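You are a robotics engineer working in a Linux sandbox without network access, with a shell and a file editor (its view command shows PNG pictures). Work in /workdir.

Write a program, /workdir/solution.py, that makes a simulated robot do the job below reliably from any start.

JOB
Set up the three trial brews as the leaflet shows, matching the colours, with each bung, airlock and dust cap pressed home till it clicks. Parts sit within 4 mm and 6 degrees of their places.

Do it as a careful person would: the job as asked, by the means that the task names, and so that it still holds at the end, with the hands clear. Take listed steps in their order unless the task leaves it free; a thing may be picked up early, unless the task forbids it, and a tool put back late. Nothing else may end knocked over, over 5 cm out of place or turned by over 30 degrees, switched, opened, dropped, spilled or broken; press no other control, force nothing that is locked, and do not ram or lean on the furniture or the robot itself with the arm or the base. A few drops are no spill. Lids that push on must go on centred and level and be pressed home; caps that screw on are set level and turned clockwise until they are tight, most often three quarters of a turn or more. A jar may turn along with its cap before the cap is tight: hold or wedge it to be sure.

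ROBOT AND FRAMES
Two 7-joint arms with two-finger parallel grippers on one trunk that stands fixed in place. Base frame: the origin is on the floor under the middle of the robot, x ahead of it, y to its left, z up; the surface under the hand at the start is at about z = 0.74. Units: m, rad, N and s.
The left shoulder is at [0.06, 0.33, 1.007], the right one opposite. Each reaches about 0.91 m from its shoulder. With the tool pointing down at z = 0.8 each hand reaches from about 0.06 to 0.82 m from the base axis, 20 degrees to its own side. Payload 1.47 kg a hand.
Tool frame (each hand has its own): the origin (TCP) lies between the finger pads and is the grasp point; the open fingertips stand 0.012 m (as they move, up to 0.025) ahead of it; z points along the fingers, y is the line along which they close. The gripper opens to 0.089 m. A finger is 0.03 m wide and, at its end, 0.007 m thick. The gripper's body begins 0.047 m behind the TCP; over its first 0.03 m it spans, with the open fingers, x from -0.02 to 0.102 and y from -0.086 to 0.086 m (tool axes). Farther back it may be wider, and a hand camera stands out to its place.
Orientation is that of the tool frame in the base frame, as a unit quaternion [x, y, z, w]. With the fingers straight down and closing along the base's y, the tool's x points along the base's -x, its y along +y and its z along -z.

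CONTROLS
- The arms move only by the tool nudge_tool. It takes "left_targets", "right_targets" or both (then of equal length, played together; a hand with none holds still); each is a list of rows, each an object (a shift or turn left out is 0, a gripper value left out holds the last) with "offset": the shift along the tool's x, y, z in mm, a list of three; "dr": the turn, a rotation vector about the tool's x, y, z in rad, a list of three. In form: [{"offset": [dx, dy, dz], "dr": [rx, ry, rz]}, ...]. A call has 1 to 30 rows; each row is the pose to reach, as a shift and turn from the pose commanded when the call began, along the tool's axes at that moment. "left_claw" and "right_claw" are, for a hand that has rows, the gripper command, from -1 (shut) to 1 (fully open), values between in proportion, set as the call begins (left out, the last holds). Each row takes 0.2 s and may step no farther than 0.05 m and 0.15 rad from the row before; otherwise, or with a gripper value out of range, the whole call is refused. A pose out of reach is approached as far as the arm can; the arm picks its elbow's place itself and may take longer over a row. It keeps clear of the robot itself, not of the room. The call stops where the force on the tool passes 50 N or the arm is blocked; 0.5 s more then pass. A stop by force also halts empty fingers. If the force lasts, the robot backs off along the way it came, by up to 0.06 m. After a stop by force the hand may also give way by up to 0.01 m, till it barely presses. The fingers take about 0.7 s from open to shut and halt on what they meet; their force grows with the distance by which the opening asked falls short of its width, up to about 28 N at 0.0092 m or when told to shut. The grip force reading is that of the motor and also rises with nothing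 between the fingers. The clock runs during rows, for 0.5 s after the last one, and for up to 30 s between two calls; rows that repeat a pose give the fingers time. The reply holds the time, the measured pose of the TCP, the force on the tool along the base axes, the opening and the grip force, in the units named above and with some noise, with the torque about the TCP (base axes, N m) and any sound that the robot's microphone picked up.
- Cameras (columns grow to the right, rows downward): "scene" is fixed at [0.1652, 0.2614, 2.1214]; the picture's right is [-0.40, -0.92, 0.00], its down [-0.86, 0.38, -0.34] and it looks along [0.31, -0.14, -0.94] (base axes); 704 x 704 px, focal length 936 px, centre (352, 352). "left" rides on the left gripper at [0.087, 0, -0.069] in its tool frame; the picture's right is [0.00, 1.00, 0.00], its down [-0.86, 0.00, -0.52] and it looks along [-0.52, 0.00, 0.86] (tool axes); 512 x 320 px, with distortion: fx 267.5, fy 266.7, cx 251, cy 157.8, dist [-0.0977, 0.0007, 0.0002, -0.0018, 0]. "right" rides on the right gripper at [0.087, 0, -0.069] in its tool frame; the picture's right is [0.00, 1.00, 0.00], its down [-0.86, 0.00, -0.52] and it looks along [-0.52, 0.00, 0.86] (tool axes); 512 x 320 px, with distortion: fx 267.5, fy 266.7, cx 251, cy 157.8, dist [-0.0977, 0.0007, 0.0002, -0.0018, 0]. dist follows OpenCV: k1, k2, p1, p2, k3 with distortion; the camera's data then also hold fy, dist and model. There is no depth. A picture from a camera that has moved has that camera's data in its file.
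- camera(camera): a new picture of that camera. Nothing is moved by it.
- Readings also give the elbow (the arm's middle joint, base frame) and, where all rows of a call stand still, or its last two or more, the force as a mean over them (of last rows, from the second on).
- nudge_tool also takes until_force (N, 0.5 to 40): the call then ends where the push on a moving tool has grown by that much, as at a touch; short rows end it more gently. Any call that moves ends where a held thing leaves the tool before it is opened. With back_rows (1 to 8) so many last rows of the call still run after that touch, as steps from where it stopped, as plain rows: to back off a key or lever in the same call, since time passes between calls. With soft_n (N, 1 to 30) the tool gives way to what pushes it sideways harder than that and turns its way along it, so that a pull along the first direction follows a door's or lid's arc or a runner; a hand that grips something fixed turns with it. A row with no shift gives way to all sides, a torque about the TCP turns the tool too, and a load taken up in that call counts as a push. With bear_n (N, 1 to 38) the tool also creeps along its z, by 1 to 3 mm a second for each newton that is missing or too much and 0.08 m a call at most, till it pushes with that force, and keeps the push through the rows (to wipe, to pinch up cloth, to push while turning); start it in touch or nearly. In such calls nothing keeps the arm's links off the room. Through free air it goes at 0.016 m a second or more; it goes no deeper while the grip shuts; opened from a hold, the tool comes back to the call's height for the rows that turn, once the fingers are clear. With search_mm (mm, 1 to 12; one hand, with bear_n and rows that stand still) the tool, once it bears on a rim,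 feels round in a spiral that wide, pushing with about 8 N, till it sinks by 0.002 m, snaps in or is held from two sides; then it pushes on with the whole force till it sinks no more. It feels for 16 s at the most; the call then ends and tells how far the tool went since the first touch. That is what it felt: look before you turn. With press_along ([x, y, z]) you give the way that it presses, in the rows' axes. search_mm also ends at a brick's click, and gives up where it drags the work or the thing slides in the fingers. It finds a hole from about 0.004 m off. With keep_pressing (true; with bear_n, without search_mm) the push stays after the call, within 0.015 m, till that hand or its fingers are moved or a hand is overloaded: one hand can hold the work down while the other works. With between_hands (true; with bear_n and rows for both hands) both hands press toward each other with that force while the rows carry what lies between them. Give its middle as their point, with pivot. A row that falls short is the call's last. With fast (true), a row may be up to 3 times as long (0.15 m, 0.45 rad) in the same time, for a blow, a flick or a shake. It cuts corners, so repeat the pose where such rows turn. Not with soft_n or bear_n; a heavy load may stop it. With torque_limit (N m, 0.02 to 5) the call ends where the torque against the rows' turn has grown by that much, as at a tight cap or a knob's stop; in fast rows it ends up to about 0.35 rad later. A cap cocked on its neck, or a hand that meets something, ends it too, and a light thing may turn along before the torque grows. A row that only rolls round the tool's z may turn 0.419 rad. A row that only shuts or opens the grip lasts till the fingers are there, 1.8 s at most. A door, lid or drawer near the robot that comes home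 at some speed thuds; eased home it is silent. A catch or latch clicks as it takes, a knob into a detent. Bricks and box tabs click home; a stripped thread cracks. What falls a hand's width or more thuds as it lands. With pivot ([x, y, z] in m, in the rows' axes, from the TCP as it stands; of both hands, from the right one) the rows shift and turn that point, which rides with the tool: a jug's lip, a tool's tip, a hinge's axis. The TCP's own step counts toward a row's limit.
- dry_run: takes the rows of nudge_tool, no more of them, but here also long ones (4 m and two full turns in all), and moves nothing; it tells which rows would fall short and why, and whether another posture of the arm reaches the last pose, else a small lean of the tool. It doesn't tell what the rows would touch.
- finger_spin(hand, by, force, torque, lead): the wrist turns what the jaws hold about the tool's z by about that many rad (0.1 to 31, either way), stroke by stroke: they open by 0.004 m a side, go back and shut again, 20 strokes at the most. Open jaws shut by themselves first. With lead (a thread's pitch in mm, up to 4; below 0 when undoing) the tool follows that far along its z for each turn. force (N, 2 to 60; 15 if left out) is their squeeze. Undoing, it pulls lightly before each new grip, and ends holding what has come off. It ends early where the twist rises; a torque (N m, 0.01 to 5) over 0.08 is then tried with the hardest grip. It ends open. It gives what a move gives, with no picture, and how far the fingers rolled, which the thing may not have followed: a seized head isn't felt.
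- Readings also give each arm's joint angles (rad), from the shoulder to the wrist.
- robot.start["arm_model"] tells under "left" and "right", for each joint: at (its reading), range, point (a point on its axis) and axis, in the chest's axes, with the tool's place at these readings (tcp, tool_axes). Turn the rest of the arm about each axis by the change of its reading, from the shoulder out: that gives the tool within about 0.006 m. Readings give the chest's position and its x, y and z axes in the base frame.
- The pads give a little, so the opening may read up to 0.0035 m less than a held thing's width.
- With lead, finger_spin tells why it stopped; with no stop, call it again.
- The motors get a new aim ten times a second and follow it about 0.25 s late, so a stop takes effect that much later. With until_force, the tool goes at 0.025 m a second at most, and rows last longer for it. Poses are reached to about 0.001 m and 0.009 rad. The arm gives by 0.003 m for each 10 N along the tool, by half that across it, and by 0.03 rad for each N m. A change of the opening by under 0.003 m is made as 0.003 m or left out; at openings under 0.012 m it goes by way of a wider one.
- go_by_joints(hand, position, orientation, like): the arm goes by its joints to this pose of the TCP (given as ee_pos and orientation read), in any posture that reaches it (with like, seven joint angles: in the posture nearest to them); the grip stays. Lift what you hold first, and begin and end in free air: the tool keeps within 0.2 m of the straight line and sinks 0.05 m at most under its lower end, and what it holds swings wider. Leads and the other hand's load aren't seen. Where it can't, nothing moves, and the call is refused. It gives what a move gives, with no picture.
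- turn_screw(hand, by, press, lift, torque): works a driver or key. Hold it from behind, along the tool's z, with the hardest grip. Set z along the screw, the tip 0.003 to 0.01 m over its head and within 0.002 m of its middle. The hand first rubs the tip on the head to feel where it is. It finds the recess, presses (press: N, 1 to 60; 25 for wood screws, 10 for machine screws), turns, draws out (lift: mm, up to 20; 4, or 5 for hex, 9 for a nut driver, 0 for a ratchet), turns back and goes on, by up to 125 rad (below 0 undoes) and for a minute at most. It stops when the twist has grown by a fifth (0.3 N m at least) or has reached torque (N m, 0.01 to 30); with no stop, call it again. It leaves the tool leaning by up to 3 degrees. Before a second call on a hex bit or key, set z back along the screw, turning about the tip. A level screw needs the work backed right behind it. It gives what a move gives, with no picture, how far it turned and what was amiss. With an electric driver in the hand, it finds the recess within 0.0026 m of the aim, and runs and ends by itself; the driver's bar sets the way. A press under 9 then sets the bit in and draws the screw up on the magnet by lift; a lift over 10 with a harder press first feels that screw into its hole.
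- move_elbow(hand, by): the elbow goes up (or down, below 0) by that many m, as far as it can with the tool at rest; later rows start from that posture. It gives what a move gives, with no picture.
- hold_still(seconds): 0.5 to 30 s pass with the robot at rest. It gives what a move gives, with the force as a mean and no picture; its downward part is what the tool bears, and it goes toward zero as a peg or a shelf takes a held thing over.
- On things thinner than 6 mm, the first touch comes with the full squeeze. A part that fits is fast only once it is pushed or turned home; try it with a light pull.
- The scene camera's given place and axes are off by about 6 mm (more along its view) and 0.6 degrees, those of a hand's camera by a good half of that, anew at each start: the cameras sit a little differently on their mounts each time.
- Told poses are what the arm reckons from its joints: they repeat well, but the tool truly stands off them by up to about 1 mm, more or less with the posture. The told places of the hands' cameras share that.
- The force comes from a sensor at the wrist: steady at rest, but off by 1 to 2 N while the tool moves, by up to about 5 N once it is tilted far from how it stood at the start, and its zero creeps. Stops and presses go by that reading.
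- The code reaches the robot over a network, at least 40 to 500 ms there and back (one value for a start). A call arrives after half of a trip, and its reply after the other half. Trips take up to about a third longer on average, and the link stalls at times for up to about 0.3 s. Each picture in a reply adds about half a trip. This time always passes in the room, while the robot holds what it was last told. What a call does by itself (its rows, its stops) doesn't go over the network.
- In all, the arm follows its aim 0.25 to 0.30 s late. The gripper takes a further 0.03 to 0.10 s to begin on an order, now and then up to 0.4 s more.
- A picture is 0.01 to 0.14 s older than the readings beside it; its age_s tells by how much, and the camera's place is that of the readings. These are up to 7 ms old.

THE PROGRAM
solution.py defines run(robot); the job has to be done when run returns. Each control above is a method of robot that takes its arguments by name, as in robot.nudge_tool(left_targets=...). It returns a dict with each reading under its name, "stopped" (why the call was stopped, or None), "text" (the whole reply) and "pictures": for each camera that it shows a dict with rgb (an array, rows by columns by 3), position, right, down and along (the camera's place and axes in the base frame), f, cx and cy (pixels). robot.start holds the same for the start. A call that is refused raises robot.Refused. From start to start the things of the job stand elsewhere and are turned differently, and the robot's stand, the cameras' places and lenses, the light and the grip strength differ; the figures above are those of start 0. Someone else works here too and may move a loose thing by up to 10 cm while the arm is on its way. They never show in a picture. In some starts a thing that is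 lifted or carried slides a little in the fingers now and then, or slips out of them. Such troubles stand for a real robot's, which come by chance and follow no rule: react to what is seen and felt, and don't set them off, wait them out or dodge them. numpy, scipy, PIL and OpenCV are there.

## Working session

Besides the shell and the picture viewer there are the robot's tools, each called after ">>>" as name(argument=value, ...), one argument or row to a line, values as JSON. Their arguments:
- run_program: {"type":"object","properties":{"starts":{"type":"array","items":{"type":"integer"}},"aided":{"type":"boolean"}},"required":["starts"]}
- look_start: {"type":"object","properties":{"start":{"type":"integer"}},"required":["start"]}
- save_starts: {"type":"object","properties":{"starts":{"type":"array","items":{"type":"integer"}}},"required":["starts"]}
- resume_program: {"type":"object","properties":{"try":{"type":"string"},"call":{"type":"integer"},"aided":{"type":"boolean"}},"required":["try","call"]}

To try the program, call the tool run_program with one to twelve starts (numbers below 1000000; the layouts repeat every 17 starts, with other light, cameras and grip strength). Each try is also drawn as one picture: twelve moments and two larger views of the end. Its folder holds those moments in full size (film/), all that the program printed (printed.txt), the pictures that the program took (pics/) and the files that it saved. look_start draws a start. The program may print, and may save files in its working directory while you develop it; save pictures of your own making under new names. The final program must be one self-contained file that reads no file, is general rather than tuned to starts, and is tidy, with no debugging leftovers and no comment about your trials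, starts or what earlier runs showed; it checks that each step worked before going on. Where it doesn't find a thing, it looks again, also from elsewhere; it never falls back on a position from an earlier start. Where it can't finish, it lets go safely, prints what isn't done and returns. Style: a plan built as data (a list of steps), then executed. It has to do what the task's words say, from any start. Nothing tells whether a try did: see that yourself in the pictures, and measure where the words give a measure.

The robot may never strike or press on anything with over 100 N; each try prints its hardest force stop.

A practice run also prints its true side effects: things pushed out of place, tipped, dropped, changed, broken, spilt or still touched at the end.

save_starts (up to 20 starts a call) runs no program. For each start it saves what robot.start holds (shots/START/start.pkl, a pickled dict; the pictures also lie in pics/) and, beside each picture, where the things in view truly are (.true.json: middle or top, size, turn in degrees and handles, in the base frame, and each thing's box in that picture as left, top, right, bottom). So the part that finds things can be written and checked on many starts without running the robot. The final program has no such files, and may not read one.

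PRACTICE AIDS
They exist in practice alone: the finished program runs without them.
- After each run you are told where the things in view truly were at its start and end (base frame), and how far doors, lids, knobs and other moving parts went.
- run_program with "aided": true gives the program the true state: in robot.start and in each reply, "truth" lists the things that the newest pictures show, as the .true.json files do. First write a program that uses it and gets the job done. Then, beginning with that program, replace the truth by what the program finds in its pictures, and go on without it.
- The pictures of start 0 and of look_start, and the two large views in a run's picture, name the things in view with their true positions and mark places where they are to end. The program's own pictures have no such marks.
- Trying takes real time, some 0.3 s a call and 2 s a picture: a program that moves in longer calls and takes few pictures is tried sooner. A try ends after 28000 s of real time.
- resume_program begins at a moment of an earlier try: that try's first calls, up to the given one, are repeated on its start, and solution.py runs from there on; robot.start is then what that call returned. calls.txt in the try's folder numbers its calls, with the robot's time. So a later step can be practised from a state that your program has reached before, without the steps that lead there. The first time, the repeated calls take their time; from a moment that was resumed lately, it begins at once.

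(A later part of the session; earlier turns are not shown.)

```bash
cd /workdir && cat src/f_find.py src/g_parts.py
```

```text
# ----------------------------------------------------------------------------------------------
# Finding things on the table
# ----------------------------------------------------------------------------------------------
CELL = 0.005
FLOOR_PLAN = np.stack(np.meshgrid(np.arange(0.15, 1.2, CELL), np.arange(-0.95, 0.85, CELL), [0.0], indexing="ij"), -1)[:, :, 0]
LEAFLET_SHEET = pose(turn((0, -np.radians(60), 0)), (0.081, 0, 0.132))     # from the middle of its foot


def seen_at(views, name, points):
    """For each view and point: the value of a map there, and whether the point is in sight."""
    pixels = [view.project(points) for view in views]
    return (np.array([sample(view.map(name), at) for view, at in zip(views, pixels)]),
            np.array([sample(view.open, at) for view, at in zip(views, pixels)]) > 0.9)


def showing(views, point, most=6):
    """The nearest views that have a point in sight."""
    found = [view for view in views if sample(view.open, view.project(point)[None])[0] > 0.9]
    return sorted(found, key=lambda view: norm(view.eye - point))[:most]


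def votes(views, name, points, least=1):
    """How well the views agree that a map's colour is at some points; at least so many have to see them."""
    values, seen = seen_at(views, name, points)
    return np.sum(values * seen, 0) / np.maximum(seen.sum(0), least)


def peaks(values, width, count, least):
    """The indices of the highest local peaks."""
    found = np.argwhere((values == ndimage.maximum_filter(values, width)) & (values > least))
    return [tuple(index) for index in sorted(found, key=lambda index: -values[tuple(index)])[:count]]


def border(length, width):
    """Points along the edge of a rectangle."""
    steps = np.linspace(-0.5, 0.5, 16)
    return np.vstack([grid(steps, (-0.5, 0.5), [0]), grid((-0.5, 0.5), steps, [0])]) * (length, width, 0)


def find_sheet(views, name, size, face, spots):
    """The (x, y, yaw) of a rectangle of some colour, near the best of some spots, and how clearly it shows."""
    def contrast(tried, band):
        inside, outside = (votes(views, name, apply(level(tried) @ face, border(*(np.array(size) + 2 * by))), 2)
                           for by in (-band, band))
        return inside.mean(1) - outside.mean(1)

    spot, step = spots[contrast(spots, 0.02).argmax()], 0.016
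    while step > 0.0004:
        near = spot + step * grid((0, -1, 1), (0, -1, 1), (0, -7, 7))
        best = contrast(near, max(step, 0.003)).argmax()
        spot, step = near[best], step if best else step / 2
    return spot, contrast(spot[None], 0.008)[0]


def find_flat(views, name, sizes, height, within, count):
    """Flat rectangles of some colour, the clearest first, each as (spot, size, clearness)."""
    shown = ndimage.gaussian_filter(votes(views, name, FLOOR_PLAN + height * UP, 2) * within, 0.05 / CELL)
    found = []
    for index in peaks(shown, int(0.15 / CELL), count, 0.15):
        spots = FLOOR_PLAN[index] + grid((-0.02, 0, 0.02), (-0.02, 0, 0.02), circle(24)[:12])
        tried = [(*find_sheet(views, name, size, pose(position=height * UP), spots), size) for size in sizes]
        found.append(max(tried, key=lambda sheet: sheet[1]))
    return [(spot, size, score) for spot, score, size in sorted(found, key=lambda sheet: -sheet[1])]


def find_table(views):
    """The cells of the floor plan that the table covers."""
    green = ndimage.binary_opening(votes(views, "green", FLOOR_PLAN + TABLE * UP, 2) > 0.7, np.ones((7, 7)))
    labels, _ = ndimage.label(green)
    if not labels.any():
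        raise Trouble("the table is not in sight")
    cells = FLOOR_PLAN[labels == np.bincount(labels[green]).argmax()]
    low, high = np.percentile(cells, [0.3, 99.7], axis=0)
    return np.all((FLOOR_PLAN >= low) & (FLOOR_PLAN <= high), -1)


def find_leaflet(views):
    spots = grid(np.arange(0.55, 1.05, 0.02), np.arange(-0.6, 0.5, 0.03), [0])
    spot, score = find_sheet(views, "white", (0.305, 0.42), shifted(LEAFLET_SHEET, TABLE * UP), spots)
    sheet = level(spot, TABLE) @ LEAFLET_SHEET
    return [Box.between((-0.156, -0.212, -0.2), (0.156, 0.212, 0), sheet)] if score > 0.15 else []


def find_boards(views, table):
    """The boards, and the rack: its dark side shows along one edge of one of them."""
    boards, racks = [], []
    for spot, size, score in find_flat(views, "wood", ((0.22, 0.22), (0.22, 0.2), (0.2, 0.22)), BOARD_TOP, table, 2):
        if score < 0.3:
            continue
        boards.append(Box.between((-size[0] / 2, -size[1] / 2, 0), (size[0] / 2, size[1] / 2, 0.01), level(spot, TABLE)))
        for frame in level(spot + circle(4)[:, None] * UP, TABLE) if size[0] == size[1] else ():
            side, top = (votes(views, "wood", apply(frame, grid(np.linspace(-0.09, 0.09, 19), [y], [z]))).mean()
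                         for y, z in ((0.055, 0.016), (0.075, 0.032)))
            racks.append((top - side, Box.between((-0.1, 0.055, 0), (0.1, 0.095, 0.032), frame)))
    return boards + [rack for _, rack in sorted(racks, key=lambda rack: -rack[0])[:1]]


def find_cloth(views, table, known):
    """Boxes round whatever else covers much of the table, such as a cloth."""
    cells = FLOOR_PLAN + 0.76 * UP
    green, seen = seen_at(views, "green", cells)
    covered = table & (np.sum(green * seen, 0) < 0.2 * seen.sum(0)) & (clearance(known, cells[:, :, None]) > 0.03)
    labels, _ = ndimage.label(covered)
    found = []
    for label in np.unique(labels[ndimage.binary_erosion(covered, np.ones((17, 17)))]):
        middle, size, angle = cv2.minAreaRect(np.float32(cells[labels == label][:, :2]))
        if max(size) < 0.4:
            found.append(Box(level((*middle, np.radians(angle)), TABLE), np.r_[np.array(size) / 2, 0.06]))
    return found


def masked(view, parts):
    """A copy of a view without what some parts cover."""
    view = copy.copy(view)
    view.open = view.open.copy()
    for part in parts:
        where, distance = drawn(view, part, part.kind.solid)
        view.open[where] *= distance > 0.002
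    return view


def unblocked(view, part, others):
    """A copy of a view without those of some other parts that stand before a part."""
    return masked(view, [other for other in others
                         if norm((other.middle - view.eye)[:2]) < norm((part.middle - view.eye)[:2])])


def align_holder(views, holder, filled):
    """The holder moved onto its dots and onto the bottles in its filled wells; None unless two of these are seen from above."""
    bottles = [holder.content(IN_WELL, colour) for colour in filled]
    normal, pull, count = np.diag([0.01, 0.01, 0.0003]), np.zeros(3), 0
    for expected in [holder.dot(colour) for colour in COLOURS] + bottles:
        near = [unblocked(view, expected, bottles) for view in showing(views, expected.middle)]
        near = [view for view in near if unit(view.eye - expected.middle)[2] > 0.45 and likeness([view], expected) > 0.15]
        mark = fit_outline(near, expected, SLIDING)
        if likeness(near, mark) > 0.55:
            arm, weight = expected.middle - holder.frame[:3, 3], 1 if mark.kind == DOT else 0.02
            slopes = np.array([[1, 0, -arm[1]], [0, 1, arm[0]]])
            normal, pull = normal + weight * slopes.T @ slopes, pull + weight * slopes.T @ (mark.middle - expected.middle)[:2]
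            count += 1
    change = level(np.linalg.solve(normal, pull))
    frame = pose(change[:3, :3] @ holder.frame[:3, :3], holder.frame[:3, 3] + change[:3, 3])
    return Holder(frame, holder.colours) if count >= 2 else None


def find_holder(views, table, known, filled):
    """The holder, with the colours of its wells as its dots show them. One that is known is sought round its last place."""
    def scores(spots):
        frames = level(spots, HOLDER_TOP)
        inside, outside = (votes(views, "dark wood", apply(frames, border(0.28 + by, 0.1 + by)[::2]), 2).mean(1)
                           for by in (-0.02, 0.02))
        dots, labels = (apply(frames, WELLS + offset)[:, :, None] + radius * heading(circle(4))
                        for offset, radius in ((DOT_OFFSET, 0.005), (0.035 * UP, 0.02)))
        shown = {colour: votes(views, colour, dots, 2).mean(2) for colour in COLOURS}
        for colour in filled:
            shown[colour] += votes(views, f"{colour} brew", labels, 2).mean(2)
        return np.array([inside - outside + sum(shown[colour][:, i] for i, colour in enumerate(order)) for order in orders])

    if known:
        shifts, orders = np.arange(-0.14, 0.15, 0.02), [known.colours]
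        spots = np.r_[known.frame[:2, 3], np.arctan2(*known.frame[1::-1, 0])] + grid(shifts, shifts, np.arange(-0.9, 1, 0.15))
        spots = spots[np.argsort(-scores(spots)[0])[:6]]
    else:
        orders = list(itertools.permutations(COLOURS))
        spots = [spot + flip * UP for spot, _, _ in find_flat(views, "dark wood", ((0.28, 0.1),), HOLDER_TOP, table, 3)
                 for flip in (0, np.pi)]
    if not len(spots):
        return None
    shifts = np.arange(-0.016, 0.017, 0.004)
    spots = np.concatenate([spot + grid(shifts, shifts, np.arange(-0.08, 0.09, 0.04)) for spot in spots])
    order, best = divmod(scores(spots).argmax(), len(spots))
    return align_holder(views, Holder(level(spots[best], HOLDER_TOP), orders[order]), filled)
# ----------------------------------------------------------------------------------------------
# Finding the parts
# ----------------------------------------------------------------------------------------------
FLOOR = (TABLE + BOARD_TOP) / 2
CREDIBLE, ABSENT = 0.7, 0.42                                        # credibilities at which a part is there, and is not


def sightings(views, shade, cells, taken, count):
    """Points above some cells of the floor plan at which the views agree on a colour."""
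    big = shade.endswith("bottle")
    points = cells[:, :, None] + np.array((0.77, 0.785, 0.8, 0.815) if big else (0.752, 0.762, 0.775, 0.79, 0.805))[:, None] * UP
    agreed = votes(views, shade, points, min(len(views), 3) - 0.5) ** 2
    agreed *= clearance(taken, points[..., None, :], enough=0.01) > 0.005
    agreed = ndimage.gaussian_filter(agreed, np.array((1, 1, 0)) * (0.015 if big else 0.005) / CELL)
    found = []
    for index in peaks(agreed, (5, 5, 5), 3 * count, 0.08):
        around = tuple(slice(max(i - 2, 0), i + 3) for i in index)
        point = np.average(points[around].reshape(-1, 3), 0, agreed[around].ravel() ** 4)
        if len(found) < count and all(norm(point - other) > (0.05 if big else 0.018) for other in found):
            found.append(point)
    return found


@lru_cache
def resting(kind):
    """The ways a part can rest on a floor: its axes, its middles and points in its coloured bulk."""
    axes = [UP, -UP]
    for lean in np.radians((12, 25, 45, 60, 70, 80, 90, 112, 135)):
        axes += list(heading(circle(max(6, round(24 * np.sin(lean))))) * np.sin(lean) + UP * np.cos(lean))
    parts = [Part(kind, "", np.zeros(3), axis) for axis in axes if axis[2] > -0.01 or kind != CAP]
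    parts = [replace(part, middle=-part.lowest * UP) for part in parts]
    cloud = np.random.default_rng(0).uniform((-1, -1, 0), 1, (2000, 3)) * (kind.radius, kind.radius, kind.height)
    cloud = cloud[distance_to(kind.painted, cloud[:, 2], norm(cloud[:, :2])) < 0][:60]
    return (np.array([part.axis for part in parts]), np.array([part.middle for part in parts]),
            np.array([apply(part.frame, cloud) for part in parts]))


def guesses(views, kind, colour, point, fixtures, floor=FLOOR, count=4):
    """The likeliest poses of a part that rests on a floor and whose colour shows at a point."""
    shade, (axes, middles, bulk) = Part(kind, colour, point, UP).shade, resting(kind)
    base, step = np.r_[point[:2], floor], kind.radius / 6
    reach = round(0.7 * kind.size / step)
    shifts = grid(np.arange(-reach, reach + 1), np.arange(-reach, reach + 1), [0])
    cells = np.round(bulk / step).astype(int)
    low, high = cells.min((0, 1)) - shifts[-1], cells.max((0, 1)) + shifts[-1]
    agreed = votes(views, shade, base + step * grid(*map(np.arange, low, high + 1)), 2) ** 2
    size = high - low + 1
    strides = np.array([size[1] * size[2], size[2], 1])
    filled = np.array([agreed[(shifts @ strides)[:, None] + own].mean(1) for own in (cells - low) @ strides])
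    weights = np.exp(40 * (filled - filled.max(1, keepdims=True)))
    middles = base + middles + step * weights @ shifts / weights.sum(1, keepdims=True)
    scores = np.zeros(len(axes))
    for view in views:
        where = window(view, point, 1.5 * kind.size)
        stride = max(1, round((where[1].stop - where[1].start) / 36))
        where = tuple(slice(span.start, span.stop, stride) for span in where)
        seen = view.open[where] > 0
        rays = view.camera.sights[where][seen] @ view.frame[:3, :3].T
        inside = ramp(outline_distance(view.eye, rays, middles - axes * kind.height / 2, axes, kind.painted), 0.002, -0.002)
        scores += inside @ (view.maps[shade][where][seen] / 255 - 0.3) * (stride * norm(point - view.eye)) ** 2
    chosen, free = [], clearance(fixtures, bulk + (middles - resting(kind)[1])[:, None], enough=0.01) > -0.008
    for index in np.argsort(-scores):
        if len(chosen) < count and free[index] and all(axes[index] @ axes[other] < 0.8 for other in chosen):
            chosen.append(index)
    return [Part(kind, colour, middles[i], axes[i]) for i in chosen]


def neck_shown(views, bottle):
    """How clearly the glass of a bottle's neck shows where it should be."""
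    points = apply(bottle.frame, grid((-0.007, 0.007), (-0.007, 0.007), (0.112, 0.12, 0.128)))
    return votes(views, "glass", points).mean()


def credibility(views, part):
    """How well the pictures bear out a part's pose."""
    return likeness(views, part) + 2 * edge_support(views, part) + (0.2 * neck_shown(views, part) if part.kind == BOTTLE else 0)


def faced(views, cap):
    """A cap, turned over if its top shows the edges of a hollow or its foot shows none."""
    face, verdict = (heading(circle(16))[:, None] * np.arange(0.003, 0.013, 0.0015)[:, None]).reshape(-1, 3), 0
    for view in views:
        facing = unit(view.eye - cap.middle) @ cap.axis
        pixels = view.project(apply(cap.frame, face + (facing > 0) * CAP.height * UP))
        if abs(facing) > 0.4 and sample(view.open, pixels).min() > 0.9:
            grain, edges = np.percentile(sample(view.edges, pixels)[:, ::2].sum(1) / 10000, (25, 85))
            verdict += np.sign(facing) * (edges - grain - 0.22) / norm(view.eye - cap.middle) ** 2
    return replace(cap, axis=-cap.axis) if verdict > 0 else cap


def settled(views, part):
    """A part fitted to the pictures from a rough pose; straight, if that fits nearly as well."""
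    if part.kind == BOTTLE:
        part = fit_edges(views, part, 0.4 * LOOSE)
    else:
        part = fit_edges(views, fit_outline(views, part), np.diag([0.002] * 3 + [0.05 + 0.25 * (part.kind == CAP)] * 3))
    if min(part.lean, np.pi - part.lean) < np.radians(12):
        straight = fit_edges(views, replace(part, axis=UP * np.sign(part.axis[2])), 0.1 * UNTURNED)
        if credibility(views, straight) > credibility(views, part) - 0.05:
            sag = min((TABLE - straight.lowest, BOARD_TOP - straight.lowest), key=abs)
            return replace(straight, middle=straight.middle + sag * (abs(sag) < 0.004) * UP)
    return part


def overlap(one, other):
    middles, _ = one.balls()
    return other.distance(middles).min() < 0


def alike(one, other, within=0.008):
    return norm(one.middle - other.middle) < within and one.axis @ other.axis > 0.85


def candidates(views, kind, colour, points, fixtures):
    """Fits of a part at some points, each with its score. The last of the fixtures is the holder."""
    tried, found = [], []
    for point, floor in itertools.product(points, (FLOOR, HOLDER_TOP)):
        near = showing(views, point)
        if len(near) < 2 or floor > FLOOR and fixtures[-1].distance(np.r_[point[:2], floor]) > 0.001:
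            continue
        rough = [(likeness(near, guess), guess) for guess in guesses(near, kind, colour, point, fixtures, floor)]
        for score, guess in rough:
            if score > max(0.2, 0.6 * max(score for score, _ in rough)) and not any(alike(guess, other) for other in tried):
                part = settled(near, guess)
                tried += [guess, part]
                sunk = 0.003 - clearance(fixtures, part.balls()[0][None], enough=0.01)[0]
                found.append((credibility(near, part) - 30 * max(abs(part.lowest - floor) - 0.008, sunk, 0), part))
    return sorted(found, key=lambda fit: -fit[0])[:8]


def find_parts(views, kinds, colour, points, fixtures):
    """The parts of one colour that best explain some points."""
    options = [[fit for fit in candidates(views, kind, colour, points, fixtures) if fit[0] > CREDIBLE] + [(0.0, None)]
               for kind in kinds]

    def worth(choice):
        parts = [part for _, part in choice if part]
        apart = not any(overlap(one, other) for one, other in itertools.permutations(parts, 2))
        return sum((score - 0.5) ** 2 for score, part in choice if part) if apart else -1
    return [part for _, part in max(itertools.product(*options), key=worth) if part]
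```

```bash
cd /workdir && cat src/h_arm.py src/i_scene.py
```

```text
# ----------------------------------------------------------------------------------------------
# Moving an arm
# ----------------------------------------------------------------------------------------------
WIDE_OPEN = 0.089
AMPLE_MARGIN, TIGHT_MARGIN = 0.04, 0.018                           # kept from things on the way
GRIPPER_BOXES = (((-0.021, -0.05, -0.075), (0.021, 0.05, -0.043)), ((-0.038, -0.05, -0.15), (0.038, 0.05, -0.075)),
                 ((-0.058, -0.017, -0.114), (-0.03, 0.017, -0.078)))
GRIPPER_BALLS = ((0.093, 0, -0.079, 0.026), (0.07, 0, -0.096, 0.016), (0.05, 0, -0.11, 0.016), (0, -0.05, -0.165, 0.02),
                 (0, 0, -0.17, 0.048), (0, 0, -0.21, 0.048), (0, 0, -0.25, 0.048), (0, 0, -0.28, 0.05))


@lru_cache
def hand_balls(millimetres):
    """Balls (x, y, z, radius) that cover the hand at an opening, in the tool frame."""
    boxes = finger_boxes(millimetres / 1000) + list(GRIPPER_BOXES)
    covers = [(0.009, 0.0), (0.014, 0.001), (0.02, 0.003), (0.03, 0.004)] * 2 + [(0.03, 0.008)] * 3
    return np.vstack([grid(*(np.linspace(a, b, 2 + int((b - a) / spacing)) for a, b in zip(*box)), [radius])
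                      for box, (spacing, radius) in zip(boxes, covers)] + [GRIPPER_BALLS])


def hand_room(things, tools, gap, enough, tips_only=False):
    """How far the hand stays from some things at each of many poses."""
    balls = hand_balls(round(1000 * gap))
    balls = balls[balls[:, 3] == 0] if tips_only else balls
    return np.concatenate([clearance(things, apply(tools[i:i + 200], balls[:, :3]), balls[:, 3], enough)
                           for i in range(0, len(tools), 200)] + [[]])


class Arm:
    """One arm with its gripper and camera."""

    def __init__(self, robot, readings, hand):
        self.robot, self.readings, self.hand = robot, readings, hand
        chest = pose(np.array(readings["chest axes"]).T, readings["chest position"])
        self.kinematics = Kinematics(readings["arm_model"][hand], chest)
        self.picture = readings["pictures"][hand]
        self.camera = Camera(self.picture, self.tool)
        self.parked = self.kinematics.solve(pose(leaning(0.0, 0.0), self.kinematics.shoulder + (0.22, 0, 0.12))[None])[0][0]
        self.held = None            # the part in the jaws, in the tool frame
        self.clicks = 0

    @property
    def tool(self):
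        return pose(Rotation.from_quat(self.read("orientation")).as_matrix(), self.read("ee_pos"))

    @property
    def posture(self):
        return np.array(self.read("joint angles"))

    @property
    def gap(self):
        return min(max(self.read("finger_gap"), 0.0), WIDE_OPEN)

    @property
    def force(self):
        return np.array(self.read("force"))

    def read(self, name):
        return self.readings[f"{self.hand}_{name}"]

    def call(self, control, **arguments):
        """Runs a control and takes up its readings. Returns why it was stopped, if it was."""
        try:
            reply = getattr(self.robot, control)(**arguments)
        except self.robot.Refused as refusal:
            raise NoWay(f"a move was refused ({refusal})") from refusal
        self.readings.update(reply)
        self.clicks += (reply.get("heard") or "").count("snap")
        stopped = reply.get("stopped") or ""
        if self.held and ("left the tool" in stopped or self.gap < 0.004):
            lost, self.held = self.held, None
            raise Trouble(f"the {lost} slipped out of the fingers")
        return "" if "left the tool" in stopped else stopped

    def nudge(self, rows, **options):
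        return self.call("nudge_tool", **{f"{self.hand}_targets": rows}, **options)

    def jaws(self, gap):
        self.nudge([{"offset": [0, 0, 0]}], **{f"{self.hand}_claw": float(np.clip(2 * gap / WIDE_OPEN - 1, -1, 1))})

    def line(self, goal, step=0.02, **options):
        """Goes straight towards a pose. Returns why it was stopped, if it was."""
        change = np.linalg.inv(self.tool) @ goal
        shift, swing = change[:3, 3], turn_of(change[:3, :3])
        count = int(np.clip(np.ceil(max(norm(shift) / step, norm(swing) / 0.1)), 1, 30))
        return self.nudge([{"offset": (1000 * share * shift).tolist(), "dr": (share * swing).tolist()}
                           for share in np.arange(1, count + 1) / count], **options)

    def move(self, goal, within=0.001, step=0.02):
        """Goes straight to a pose through free air."""
        for _ in range(3):
            stopped = self.line(goal, step)
            if stopped:
                raise Trouble(f"the hand was stopped ({stopped})")
            if norm(self.tool[:3, 3] - goal[:3, 3]) < within:
                return

    def rise(self, by):
        self.move(shifted(self.tool, by), within=0.01, step=0.03)

    def view(self):
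        """The latest picture."""
        return View(self.camera, self.picture, self.tool, self.gap)

    def look(self):
        self.call("hold_still", seconds=0.5)
        self.call("camera", camera=self.hand)
        self.picture = self.readings["pictures"][self.hand]
        view = self.view()
        view.paint()
        return view

    def links(self, postures):
        """Tool poses, and balls that cover the arm from the elbow to the wrist."""
        tools, points, axes = self.kinematics.forward(postures)
        elbow, wrist = points[:, 3], points[:, 5]
        middles = [elbow + share * (wrist - elbow) for share in (0, 0.25, 0.5, 0.75)]
        middles += [wrist + side * 0.05 * axes[:, 5] for side in (-1, 1)]
        return tools, np.stack(middles, 1), np.array([0.085, 0.08, 0.07, 0.07, 0.068, 0.068])

    def body(self, posture):
        """The whole arm as something to keep clear of."""
        tools, middles, radii = self.links(posture)
        upper = np.linspace(self.kinematics.shoulder, middles[0, 0], 4)
        hand = apply(tools[0], np.array([[0, 0, -0.02], [0.03, 0, -0.1], [0, 0, -0.19], [0, 0, -0.27]]))
        return Balls(np.vstack([middles[0], upper, hand]), np.r_[radii, [0.09] * 4, 0.09, 0.1, 0.07, 0.07])

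    def room(self, postures, things):
        """Tool poses, and how far the arm, the hand and what it holds stay from some things."""
        tools, middles, radii = self.links(postures)
        rooms = [clearance(things, middles, radii), hand_room(things, tools, self.gap, 0.06)]
        if self.held:
            middles, radii = self.held.balls()
            rooms.append(clearance(things, apply(tools, middles), radii))
        return tools, np.min(rooms, 0)

    def waypoints(self, start, goal):
        """Postures through which a way between two postures may lead."""
        ends, random = self.kinematics.forward([start, goal])[0], np.random.default_rng(round(self.readings["clock"]))
        tools, seeds = [], []
        for share, rise, back in itertools.product((0, 0.25, 0.5, 0.75, 1), (0.05, 0.13, 0.24), (0, 0.25)):
            tool = blend(*ends, share)
            towards = (self.kinematics.shoulder - tool[:3, 3]) * (1, 1, 0)
            tools.append(shifted(tool, rise * UP + back * (towards + random.normal(0, 0.05, 3))))
            seeds.append(start + share * (goal - start))
        postures, reached = self.kinematics.follow(np.array(tools), seeds)
        return np.vstack([postures[reached], self.parked])

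    def route(self, goal, things, margin):
        """Postures that lead to a goal clear of some things, with an open bottle kept about upright; none if there is no way."""
        nodes = np.vstack([self.posture, goal, self.waypoints(self.posture, goal)])
        ends, rooms = self.room(nodes[:2], things)

        def leans(tools):
            return angle_between(tools[:, :3, :3] @ self.held.axis, UP) if self.held and self.held.kind.liquid else np.zeros(1)

        def passable(start, end):
            tools, room = self.room(np.linspace(start, end, 4 + int(np.abs(end - start).max() / 0.05)), things)
            away = norm(tools[:, None, :3, 3] - ends[:, :3, 3])
            needed = np.minimum((np.minimum(rooms - 0.002, 0.7 * rooms) + 0.25 * away).min(1), margin)
            return np.all(room >= needed) and leans(tools).max() <= leans(ends).max() + 0.4

        lengths, checked = cdist(nodes, nodes) + 0.3, set()
        for _ in range(150):
            distances, onward = dijkstra(lengths, indices=1, return_predecessors=True)
            if np.isinf(distances[0]):
                break
            path = [0]
            while path[-1] != 1:
                path.append(onward[path[-1]])
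            for i, j in zip(path, path[1:]):
                if (i, j) not in checked and not passable(nodes[i], nodes[j]):
                    lengths[i, j] = lengths[j, i] = np.inf
                    break
                checked.add((i, j))
            else:
                return list(nodes[path[1:]])
        return []

    def swing(self, start, goal):
        """Goes by the joints to a posture; in shorter legs where the tool would sag, stray or turn far, or where it is refused."""
        tools = self.kinematics.forward(np.linspace(start, goal, 21))[0]
        places, turning = tools[:, :3, 3], np.abs(goal - start).max()
        strays = norm(places - np.linspace(places[0], places[-1], len(places))).max() > 0.12
        if not strays and turning < 2.2 and places[:, 2].min() > places[(0, -1), 2].min() - 0.03:
            with contextlib.suppress(NoWay):
                stopped = self.call("go_by_joints", hand=self.hand, position=places[-1].tolist(), like=goal.tolist(),
                                    orientation=Rotation.from_matrix(tools[-1, :3, :3]).as_quat().tolist())
                if stopped:
                    raise Trouble(f"the arm was stopped ({stopped})")
                return
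        if turning < 0.2:
            return self.move(tools[-1], within=0.01)
        self.swing(start, (start + goal) / 2)
        self.swing((start + goal) / 2, goal)

    def travel(self, goal, things):
        if norm((self.kinematics.forward(goal)[0][0] - self.tool).ravel()) > 0.015:
            route = self.route(goal, things, AMPLE_MARGIN) or self.route(goal, things, TIGHT_MARGIN)
            if not route:
                raise NoWay("there is no clear way for the arm")
            for posture in route:
                self.swing(self.posture, posture)
# ----------------------------------------------------------------------------------------------
# What is known of the table
# ----------------------------------------------------------------------------------------------
class Scene:
    def __init__(self, arms):
        self.bases = [Balls(arm.kinematics.shoulder - np.arange(0, 0.3, 0.05)[:, None] * UP, np.full(6, 0.085))
                      for arm in arms]
        self.floor = [Box.between((0.15, -1, 0), (1.5, 1, 0.92))]  # until the table has been seen
        self.fixtures = [Box.between((0.85, -1, 0), (1.5, 1, 1.01))]
        self.leaflet, self.cloth, self.table, self.holder = [], [], None, None
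        self.loose = {}             # by kind and colour
        self.placed = {colour: [] for colour in COLOURS}
        self.doubted = True         # whether the whole table has to be looked at again

    @property
    def filled(self):
        return [colour for colour in COLOURS if self.placed[colour]]

    def brew(self, colour):
        """What stands in a well so far, as one part."""
        return self.holder.content(BREW_WITH[self.placed[colour][-1]], colour)

    def seat(self, kind, colour):
        """A part as it is to end."""
        return Part.standing(kind, colour, self.holder.well(colour) + (BREW_WITH[kind].height - kind.height - BOTTLE.sinks) * UP)

    def parts(self, without=None):
        """The loose parts and the brews, but for the one that a given part is or belongs to."""
        parts = list(self.loose.values()) + [self.brew(colour) for colour in self.filled]
        return [part for part in parts if not without or part.colour != without.colour or part.distance(without.middle) > 0]

    def furniture(self):
        return self.bases + self.fixtures + self.leaflet + self.cloth + ([self.holder.box()] if self.holder else [])

    def missing(self):
        return [(kind, colour) for kind in KINDS for colour in COLOURS
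                if (kind, colour) not in self.loose and kind not in self.placed[colour]]

    def later(self, kind):
        """The scene as it will be when the turn of a kind of part has come."""
        scene, earlier = copy.copy(self), KINDS[:KINDS.index(kind)]
        scene.placed = {colour: list(earlier) for colour in COLOURS}
        scene.loose = {key: part for key, part in self.loose.items() if part.kind not in earlier}
        return scene

    def take_in(self, views):
        """Finds everything anew in views of the whole table."""
        if self.table is None:
            table = find_table(views)
            (_, right, _), (back, left, _) = FLOOR_PLAN[table].min(0), FLOOR_PLAN[table].max(0)
            boards = find_boards(views, table)
            self.floor = [Box.between((-0.1, -1.5, 0), (1.5, 1.5, TABLE))] + boards[:2]
            self.fixtures = boards[2:] + [Box.between((back + 0.01, -2, 0), (2, 2, 2.5)),
                                          Box.between((-1, left + 0.03, 0), (2, 2, 2.5)),
                                          Box.between((-1, -2, 0), (2, right - 0.03, 2.5))]
            self.table = table
        self.leaflet = find_leaflet(views) or self.leaflet
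        holder = find_holder(views, self.table, self.holder, self.filled)
        self.holder, self.doubted = holder or self.holder, not holder
        if not holder:
            raise Trouble("the holder is not in sight")
        self.loose, known = {}, self.floor[1:] + self.leaflet + [holder.box()]
        self.cloth = find_cloth([masked(view, self.parts()) for view in views], self.table, known) or self.cloth
        self.search(views)

    def search(self, views):
        """Looks in some views for the parts whose place isn't known."""
        cells = FLOOR_PLAN[np.ix_(self.table.any(1), self.table.any(0))]
        solid = self.leaflet + [self.holder.box()]
        for group, colour in itertools.product((KINDS[:1], KINDS[1:]), COLOURS):
            kinds = [kind for kind in group if (kind, colour) in self.missing()]
            if kinds:
                taken = self.floor[1:] + self.furniture() + [part for part in self.parts()
                                                             if part.colour == colour or part.kind.liquid]
                points = sightings(views, colour + " bottle" * kinds[0].liquid, cells, taken, 3 * len(kinds) + 1)
                for part in find_parts(views, kinds, colour, points, solid):
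                    self.loose[part.kind, colour] = part

    def of(self, views, part):
        """The views that show a part, without what stands before it."""
        others = [other for other in self.parts(without=part) if norm(other.middle - part.middle) < 0.25]
        return [unblocked(view, part, others) for view in views if showing([view], part.middle) or showing([view], part.top)]

    def review(self, views, wanted):
        """Fits a part and its neighbours to new views, and looks for those that are no longer there."""
        count = len(self.loose)
        for key, part in list(self.loose.items()):
            near = self.of(views, part) if norm(part.middle - wanted.middle) < 0.16 else []
            if len(near) > (0 if part is wanted else 2):
                starts = [part] + (guesses(near, part.kind, part.colour, part.middle, [])[:2] if part is wanted else [])
                fits = [settled(near, start) for start in starts]
                fit = max(fits, key=lambda fit: credibility(near, fit))
                if credibility(near, fit) > CREDIBLE:
                    self.loose[key] = fit
                elif credibility(near, fit) < ABSENT:
                    del self.loose[key]
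        key = wanted.kind, wanted.colour
        if self.loose.get(key) is wanted:
            del self.loose[key]
        if len(self.loose) < count:
            self.search(views)
        if wanted.kind == CAP and key in self.loose:
            self.loose[key] = faced(self.of(views, self.loose[key]), self.loose[key])

    def fit_brew(self, views, brew):
        """A brew as the views show it; None if they don't."""
        near = self.of(views, brew)
        rocking = np.c_[np.eye(3)[:2] * brew.kind.height / 2, np.eye(3)[:2]]
        fits = [fit_edges(near, brew, np.vstack([0.1 * SLIDING, 0.02 * UNTURNED[2:], lean * rocking]))
                for lean in (0.02, 0.08) if near]
        scores = [credibility(near, fit) - penalty for fit, penalty in zip(fits, (0, 0.12))]
        return fits[np.argmax(scores)] if max(scores, default=0) > CREDIBLE else None

    def follow(self, views, kind, colour):
        """Finds the holder again in close views, and gives what stands below the seat of a part."""
        for anew in (False, True):
            holder = (find_holder(views, self.table, self.holder, self.filled) if anew
                      else align_holder(views, self.holder, self.filled))
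            self.holder = holder or self.holder
            brew = None if kind == BOTTLE else self.fit_brew(views, self.holder.content(BELOW[kind], colour))
            if holder and kind == BOTTLE or brew and (holder or anew or brew.lean < 0.06):
                return brew
        raise Trouble(f"the place of the {colour} {kind.name} is not seen")

    def free_spots(self, count):
        """Places on the table with plenty of room round them."""
        spots = FLOOR_PLAN[ndimage.binary_erosion(self.table, iterations=round(0.1 / CELL))][::7] + TABLE * UP
        scores = (clearance(self.furniture() + self.parts(), spots[:, None] + 0.015 * UP, enough=0.13)
                  + 2 * clearance(self.floor[1:], spots[:, None], enough=0.06)
                  - 0.15 * np.hypot(spots[:, 0] - 0.45, np.abs(spots[:, 1]) - 0.25))
        chosen = []
        for _ in range(count):
            chosen.append(spots[scores.argmax()])
            scores[norm(spots - chosen[-1]) < 0.2] = -np.inf
        return chosen
```

```bash
cd /workdir && cat src/j_plan.py; sed -n 1,200p src/k_job.py
```

```text
# ----------------------------------------------------------------------------------------------
# Planning how to take, set down and see a part
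# ----------------------------------------------------------------------------------------------
SPINS = pose(turn(circle(24)[:, None] * UP))
OPENINGS = ((0.016, 0.0), (0.008, 0.7))                             # wider than the part, and the cost of that
TOUCHING = 0.0015                                                   # the least room for the hand
HOVER = 0.075                                                       # how far over its goal the hand stops to look
PRESSING_GAP = 0.022


@dataclass(eq=False)
class Hold:
    tool: np.ndarray        # in the part's frame
    width: float
    use: int
    cost: float
    family: tuple           # holds that differ only by a shift


@dataclass(eq=False)
class Reach:
    """A tool pose, and how an arm gets there: from a posture, straight along a way."""
    arm: Arm
    tool: np.ndarray
    way: np.ndarray         # from the goal back to where it begins
    posture: np.ndarray
    opening: float
    cost: float
    hold: Hold = None


def contact(tools, grip):
    """For tool poses round a part's axis: how long a line the pads touch of a cylinder, and the height of its middle."""
    low, high, radius, _ = grip
    heights = np.arange(low + 0.0005, high, 0.001)
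    points = apply(np.linalg.inv(tools), grid((-0.004, 0.004), [0], heights))
    depth = fingertip(2 * radius) - points[..., 2]
    touched = ((np.abs(points[..., 0]) < 0.016) & (depth > 0) & (depth < 0.034)).reshape(len(tools), 2, -1).all(1)
    return 0.001 * touched.sum(1), touched @ heights / np.maximum(touched.sum(1), 1)


@lru_cache
def holds(kind):
    """The ways in which the jaws can hold a kind of part."""
    found, below = [], Part.standing(BELOW[kind], "", (kind.sinks - BELOW[kind].height) * UP)
    whole = Part.standing(kind, "", np.zeros(3))
    for grip, degrees, side, aside in itertools.product(kind.grips, range(0, 181, 15), (1, -1), np.arange(-0.012, 0.013, 0.004)):
        low, high, radius, use = grip
        axes = leaning(0.0, np.radians(degrees), side)
        tools = pose(axes, grid([aside], [0], np.arange(low - 0.02, high + 0.02, (high - low) / 12)) - axes[:, 2] * (fingertip(2 * radius) - 0.015))
        length, middle = contact(tools, grip)
        cost = (1.5 * (1 - np.minimum(length / min(high - low, 0.024), 1)) + 15 * np.abs(middle - (low + high) / 2)
                + 20 * abs(aside) + 0.5 * (degrees / 90) ** 2 + 0.2 * (side < 0))
        possible = (length > 0.0055) & (hand_room([whole], tools, 2 * radius + 0.008, 0.01) > TOUCHING)
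        seats = possible & (hand_room([below], tools, 2 * radius, 0.01) > TOUCHING) & (degrees <= 90) & (use != FOR_SHIFTING)
        for chosen, own_use in ((seats, use), (possible & (use != FOR_UPRIGHT) & ~seats.any(), FOR_SHIFTING)):
            found += [Hold(tools[i], 2 * radius, own_use, cost[i], (low, degrees, side)) for i in np.flatnonzero(chosen)]
    if kind.height < WIDE_OPEN - 0.01:
        for side, aside, depth in itertools.product((1, -1), (-0.008, 0, 0.008), (0.006, 0.011)):
            axes = np.array([[0, 0, 1], [side, 0, 0], [0, side, 0]])
            tool = pose(axes, whole.middle - axes @ (aside, 0, fingertip(kind.height) - depth))
            found.append(Hold(tool, kind.height, FOR_SHIFTING, 1.2 + 30 * abs(aside) - 30 * depth, ("ends", side)))
    return found


@lru_cache
def presses(kind):
    """Tool poses, in a part's frame, with the fingertips on the middle of its top."""
    leans = np.radians((0, 15, 30, 45))
    return [Hold(pose(axes, kind.height * UP - axes @ (-0.016 * (lean > 0), 0, fingertip(PRESSING_GAP))), PRESSING_GAP,
                 FOR_ALL, 2 * lean + 0.3 * (lean > 0), (lean,)) for lean, axes in zip(leans, leaning(0.0, leans))]


def rate(arm, tools, ways, costs, groups, width, opening, things, floor, close):
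    """Adds to the costs of tool poses, and gives the postures at the start of their ways.

    The hand keeps well clear of the things, and just clear of the floor and what is close to it on purpose.
    Costs turn infinite where a pose can't be reached, or where its group has better ones."""
    postures = np.zeros((len(tools), 7))

    def judge(test, kept=len(tools)):
        order = np.lexsort((costs, groups))
        costs[order[np.arange(len(order)) - np.searchsorted(groups[order], groups[order]) >= kept]] = np.inf
        alive = np.flatnonzero(np.isfinite(costs))
        if len(alive):
            costs[alive] += test(alive)

    def penalty(room, ample):
        return np.where(room > TOUCHING, ramp(room, ample, TOUCHING) ** 2, np.inf)

    def reachable(alive):
        there, strain = arm.kinematics.solve(tools[alive], 2)
        postures[alive], reached = arm.kinematics.follow(shifted(tools[alive], ways[alive]), there, 6)
        room = np.minimum(*(clearance(things + floor, *arm.links(ends)[1:]) for ends in (there, postures[alive])))
        return np.where(reached, strain + arm.kinematics.strain(postures[alive]) / 2, np.inf) + penalty(room, 0.04)

    def along_way(alive):
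        poses = [shifted(tools[alive], share * ways[alive]) for share in (0, 0.2, 0.5, 1)]
        return (2 * penalty(np.min([hand_room(things, at, opening, 0.012) for at in poses], 0), 0.012)
                + penalty(np.min([hand_room(floor + close, at, opening, 0.004) for at in poses], 0), 0.0035))

    judge(lambda alive: np.where((tools[alive, 2, 2] < 0.24) & (np.abs(tools[alive, 2, 1]) < 0.55), 2 * np.abs(tools[alive, 2, 1]), np.inf))
    judge(lambda alive: penalty(hand_room(floor, tools[alive], width, 0.004, tips_only=True), 0.0035))
    judge(lambda alive: 0.5 * penalty(hand_room(things, tools[alive], opening, 0.008, tips_only=True), 0.008), kept=40)
    judge(along_way, kept=4)
    judge(reachable, kept=2)
    return postures


def fingertips(tools, gap):
    return apply(tools, grid([0], (-gap / 2, gap / 2), [fingertip(gap)]))


def reaches(arm, frames, options, things, floor, close, openings=OPENINGS, shunned=()):
    """The best way to reach each of some holds on a part that may be at any of some frames, the best first.

    The fingertips keep off the shunned places if they can."""
    best = {}
    for width, (spare, extra) in itertools.product({hold.width for hold in options}, openings):
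        own = [hold for hold in options if hold.width == width]
        if min((reach.cost for reach in best.values()), default=np.inf) < extra + 0.5 and extra:
            continue
        tools = (frames @ np.array([hold.tool for hold in own])[:, None]).reshape(-1, 4, 4)
        across = tools[:, :3, 1]
        ways, opening = HOVER * unit(UP - across * across[:, 2:]), min(width + spare, WIDE_OPEN)
        families = np.unique([str(hold.family) for hold in own], return_inverse=True)[1]
        groups = (families[:, None] * len(frames) + np.arange(len(frames))).ravel()
        costs = np.repeat([hold.cost + extra for hold in own], len(frames))
        for place in shunned:
            costs += 1.5 * ramp(norm(fingertips(tools, width) - place), 0.025, 0.005).sum(1)
        postures = rate(arm, tools, ways, costs, groups, width, opening, things, floor, close)
        costs += 0.1 * norm(postures - arm.posture)
        for i in np.flatnonzero(np.isfinite(costs)):
            hold = own[i // len(frames)]
            if hold not in best or costs[i] < best[hold].cost:
                best[hold] = Reach(arm, tools[i], ways[i], postures[i], opening, costs[i], hold)
    return sorted(best.values(), key=lambda reach: reach.cost)


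def best_of_families(found, count=2):
    chosen = []
    for reach in found:
        if sum(other.hold.family == reach.hold.family for other in chosen) < count:
            chosen.append(reach)
    return chosen


def viewpoints(arm, points, things, blockers, like=None):
    """Postures from which the camera has some points in plain sight, with their costs and the directions of sight.

    Those are best in which the tool is turned like a given pose: the camera then errs as it does on the held part."""
    if arm.held and arm.held.kind.liquid:
        axis = arm.tool[:3, :3] @ arm.held.axis
        axes = SPINS[:, :3, :3] @ turn(unit(np.cross(axis, UP)) * angle_between(axis, UP)) @ arm.tool[:3, :3]
    else:
        axes = leaning(*grid(circle(12), np.radians((-20, 0, 25, 50, 70))).T)
    middle, eye = points.mean(0), arm.camera.on_tool[:3, 3]
    distance = 0.17 + min(norm(points - middle).max(), 0.07)
    spots = np.array([(0.5, 0.36), (0.25, 0.36), (0.75, 0.36), (0.5, 0.2)])
    sights = arm.camera.sight(spots * arm.camera.shape[::-1]) @ arm.camera.on_tool[:3, :3].T
    targets = np.vstack([eye + far * sights for far in distance + np.array((0, 0.06, 0.12))])
    tools = pose(axes[:, None], middle - np.einsum("aij,tj->ati", axes, targets)).reshape(-1, 4, 4)
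    slant = angle_between(middle - apply(tools, eye), -UP)
    costs = 3 * (slant - 0.7) ** 2 + np.where(slant > 1.1, np.inf, 0)
    if like is not None:
        across = unit(like[:3, 1] * (1, 1, 0))
        shifts = grid(np.arange(-3, 4) * 0.03, np.arange(-3, 4) * 0.04, np.arange(-2, 3) * 0.035)
        tools = np.concatenate([tools, shifted(like, shifts @ np.array([across, np.cross(UP, across), UP]))])
        costs = np.r_[costs + 3, 4 * norm(shifts)]
    view, eyes = arm.view(), apply(tools, eye)
    view = masked(view, [arm.held.moved(view.tool)] if arm.held else [])
    seen = sample(cv2.erode(view.open, np.ones((15, 15)), borderValue=0), view.project(apply(view.tool @ np.linalg.inv(tools), points)))
    usable = np.flatnonzero(np.isfinite(costs) & (seen.mean(1) > 0.4))
    if not len(usable):
        return np.zeros((0, 7)), np.zeros(0), np.zeros((0, 3))
    lines = points[:, None] + (eyes[usable, None, None] - points[:, None]) * np.linspace(0.1, 0.7, 7)[:, None]
    seen = seen[usable] * (clearance(blockers, lines, enough=0.004) > 0.002)
    postures, strain = arm.kinematics.solve(tools[usable], 2)
    rays = middle - eyes[usable]
    costs = costs[usable] + strain + 8 * (norm(rays) - distance) + 5 * (1 - seen.mean(1))
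    usable = np.flatnonzero(costs < 10)
    usable = usable[arm.room(postures[usable], things)[1] > 0.02] if len(usable) else usable
    return postures[usable], costs[usable], unit(rays[usable])
# ----------------------------------------------------------------------------------------------
# The job
# ----------------------------------------------------------------------------------------------
SURVEY = ((0.44, -0.13, -30, 50), (0.43, -0.34, 30, 50), (0.62, -0.24, 0, 40), (0.64, -0.32, 60, 5), (0.70, -0.45, -60, 5))
SURVEY_HEIGHT = 1.16        # of the camera; above: its x and y and the tool's azimuth and lean, for the right hand
HOPS = np.vstack([np.zeros(3), 0.0018 * heading(circle(6)[[0, 3, 1, 4, 2, 5]]), 0.0036 * heading(circle(10))])
TOUCH_FORCE, PROBE_FORCE, HELD_FORCE, PRESS_FORCE = 4, 6, 30, 40
LAID_FROM = 0.008           # how far the fingertips may stand below a small part that is laid down
EASY, BEARABLE = 4.5, 6     # costs of carrying a part


@dataclass(eq=False)
class Carry:
    """How to take a part and where to bring it: to its seat, or else to one of some frames on the table."""
    cost: float
    pick: Reach = None
    rests: np.ndarray = None


class Job:
    def __init__(self, robot):
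        readings = dict(robot.start)
        self.arms = [Arm(robot, readings, hand) for hand in HANDS]
        self.scene = Scene(self.arms)
        self.calibration = Calibration([arm.camera for arm in self.arms])
        self.first_views = [arm.view() for arm in self.arms]
        self.random = np.random.default_rng(0)
        self.home = set()           # the kinds and colours of the parts that are home
        self.missed = []            # where the fingertips were to be in grips that failed

    # -- Moving about and looking

    def other(self, arm):
        return self.arms[1 - self.arms.index(arm)]

    def nearer(self, point):
        return min(self.arms, key=lambda arm: norm(arm.kinematics.shoulder - point))

    def things(self, arm, without=None):
        """What an arm has to keep clear of while the other is parked, apart from the floor."""
        other = self.other(arm)
        return self.scene.furniture() + self.scene.parts(without) + [other.body(other.parked)]

    def park(self, arm):
        other = self.other(arm)
        arm.travel(arm.parked, self.scene.floor + self.scene.furniture() + self.scene.parts() + [other.body(other.posture)])

    def send(self, arm, posture):
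        self.park(self.other(arm))
        arm.travel(posture, self.things(arm) + self.scene.floor)

    def survey(self):
        """Looks over the whole table with both hands; each further time from other places."""
        views, self.first_views = self.first_views, []
        scatter = 0 if views else np.array([0.05, 0.07, 25, 8])
        for arm, side in zip(self.arms[::-1], (1, -1)):
            arm.jaws(WIDE_OPEN)
            for spot in SURVEY:
                for x, y, azimuth, lean in spot + scatter * self.random.normal(size=(4, 4)) * np.arange(3, -1, -1)[:, None] / 3:
                    axes = leaning(side * np.radians(azimuth), np.radians(lean))
                    tool = pose(axes, (x, side * y, SURVEY_HEIGHT) - axes @ arm.camera.on_tool[:3, 3])
                    postures, strain = arm.kinematics.solve(tool[None])
                    if np.isfinite(strain[0]) and arm.room(postures, self.things(arm) + self.scene.floor)[1][0] > 0.02:
                        with contextlib.suppress(NoWay):
                            self.send(arm, postures[0])
                            views.append(arm.look())
                            break
        if self.scene.table is None:
            for view in views:
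                self.calibration.add(view)
            self.calibration.solve()
            tune(views)
        self.scene.take_in(views)

    def inspect(self, arm, part, count, points=None, like=None):
        """Close views of a part, or of some points near it, from several sides."""
        blockers = self.scene.furniture() + self.scene.parts(without=part)
        postures, costs, sights = viewpoints(arm, part.hull() if points is None else points,
                                             self.things(arm) + self.scene.floor, blockers, like)
        views = []
        while len(views) < count and np.isfinite(costs).any():
            best = np.argmin(costs + 0.3 * norm(postures - arm.posture))
            costs[best] = np.inf
            with contextlib.suppress(NoWay):
                self.send(arm, postures[best])
                views.append(self.look_past(arm))
                costs += 3 * ramp(angle_between(sights, sights[best]), 1.1, 0)
        if not views:
            raise Trouble(f"there is no way to look at the {part}")
        return views

    def look_past(self, arm):
        """A view without what the hand holds; from it, the place of that in the fingers is measured."""
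        view = arm.look()
        if arm.held:
            held = fit_in_hand(view, arm.held)
            if credibility([view], held.moved(view.tool)) < ABSENT:
                raise Trouble(f"the {held} is not seen in the fingers")
            arm.held, view = held, masked(view, [held.moved(view.tool)])
        self.calibration.add(view)
        return view

    def watch(self, arm, views, kind, colour):
        """Views of a seat, and what they show below it. Where the given ones don't show that, it looks over the whole holder."""
        with contextlib.suppress(Trouble):
            return views, self.scene.follow(views, kind, colour)
        points = np.array([self.scene.holder.dot(own).top + 0.003 * UP for own in COLOURS]
                          + [self.scene.seat(BOTTLE, own).top for own in COLOURS])
        views = self.inspect(arm, self.scene.seat(BOTTLE, colour), 3, points)
        doubted, self.scene.doubted = self.scene.doubted, True
        below = self.scene.follow(views, kind, colour)
        self.scene.doubted = doubted
        return views, below

    def examine(self, arm, kind, colour):
        """The uppermost part of a brew as close views show it. If it isn't there, it counts as lost."""
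        views, below = self.watch(arm, self.inspect(arm, self.scene.brew(colour), 3), kind, colour)
        if below:
            part = Part.standing(kind, colour, below.top - 0.7 * kind.sinks * below.axis, below.axis)
            near = self.scene.of(views, part)
            part = fit_edges(near, part, np.diag([0.0015, 0.0015, 0.004, 0.08, 0.08, 0.08])[:5])
            part = part if credibility(near, part) > CREDIBLE else None
        else:
            part = self.scene.fit_brew(views, self.scene.brew(colour))
        if not part:
            self.scene.placed[colour].remove(kind)
            self.home.discard((kind, colour))
            raise Trouble(f"the {colour} {kind.name} was not found")
        return part

    # -- Choosing how to carry a part

    def beneath(self, colour):
        return [self.scene.brew(colour)] if self.scene.placed[colour] else []

    def puts(self, arm, options, goals, close, carried=None):
        things = [thing for thing in self.things(arm, without=carried)
                  if not any(isinstance(thing, Part) and overlap(thing, near) for near in close)]
        return reaches(arm, goals, options, things, self.scene.floor, close)

    def choose(self, part, viewer, rests=None):
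        """The best way to carry a part to its seat, or to one of some frames; the hand that has seen it is preferred."""
        uses = [FOR_ALL] + [FOR_UPRIGHT] * int(part.lean < 0.2) + [FOR_SHIFTING] * (rests is not None)
        options = [hold for hold in holds(part.kind) if hold.use in uses]
        goals, close = (self.scene.seat(part.kind, part.colour).frame @ SPINS, self.beneath(part.colour)) if rests is None else (rests, [])
        carries = [Carry(np.inf)]
        for arm in self.arms:
            picks = reaches(arm, part.frame @ SPINS, options, self.things(arm, without=part), self.scene.floor, [part],
                            shunned=self.missed)
            picks = {pick.hold: pick for pick in best_of_families(picks)}
            carries += [Carry(picks[put.hold].cost + put.cost - put.hold.cost - (arm is viewer), picks[put.hold], rests)
                        for put in self.puts(arm, list(picks), goals, close, part)]
        return min(carries, key=lambda carry: carry.cost + self.random.normal(0, 0.05))

    def resting_frames(self, kind, leans=None):
        """Frames of a part on free spots of the table: at rest, or at some other leans."""
        parts = [Part(kind, "", np.zeros(3), axis) for lean in leans or kind.rests
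                 for axis in heading(np.pi + np.radians((0, -30, 30, -60, 60, -90, 90)) if lean else [0]) * np.sin(lean) + UP * np.cos(lean)]
        return np.concatenate([shifted(part.frame, spot + (LAID_FROM * (kind != BOTTLE) - part.lowest) * UP) @ SPINS
                               for spot in self.scene.free_spots(2) for part in parts])

    def prepare(self, kind, colour, bearable):
        """A part, close views of it by the hand that is to take it, and the way to carry it.

        It goes by way of the table where the cost of the straight way is more than bearable."""
        self.calibration.solve()
        viewer = views = None
        for _ in range(6):
            if (kind, colour) not in self.scene.loose:
                raise Trouble(f"the {colour} {kind.name} is no longer where it was")
            part = self.scene.loose[kind, colour]
            carry = self.choose(part, viewer) if bearable else Carry(np.inf)
            if carry.cost > bearable:
                detour = self.choose(part, viewer, self.resting_frames(kind))
                carry = detour if detour.cost + 2 < carry.cost else carry
            if viewer and (not carry.pick or carry.pick.arm is viewer):
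                return part, views, carry
            viewer = carry.pick.arm if carry.pick else self.nearer(part.middle)
            views = self.inspect(viewer, part, 3)
            self.scene.review(views, part)
            now = self.scene.loose.get((kind, colour))
            viewer = viewer if now and norm(now.middle - part.middle) < 0.02 else None
        raise Trouble(f"the {colour} {kind.name} is not seen clearly")

    # -- Taking and setting down

    def take(self, part, views, reach):
        """Comes down just over a part, sees that it is still there, and lifts it."""
        arm = reach.arm
        arm.jaws(reach.opening)
        self.send(arm, reach.posture)
        tips = apply(reach.tool, grid((-0.016, 0.016), (-reach.opening / 2, reach.opening / 2), [fingertip(reach.opening)]))
        share = np.clip((part.highest + 0.006 - tips[:, 2].min()) / reach.way[2], 0.3, 1)
        arm.move(shifted(reach.tool, share * reach.way))
        last = self.scene.of([arm.look()], part)
        now = fit_edges(self.scene.of(views, part) + last, part, 0.05 * UNTURNED)
        if last and credibility(last, now) < ABSENT:
            arm.move(shifted(reach.tool, reach.way), within=0.01)
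            raise Trouble(f"the {part} is no longer where it was")
        goal = shifted(reach.tool, now.middle - part.middle)
```

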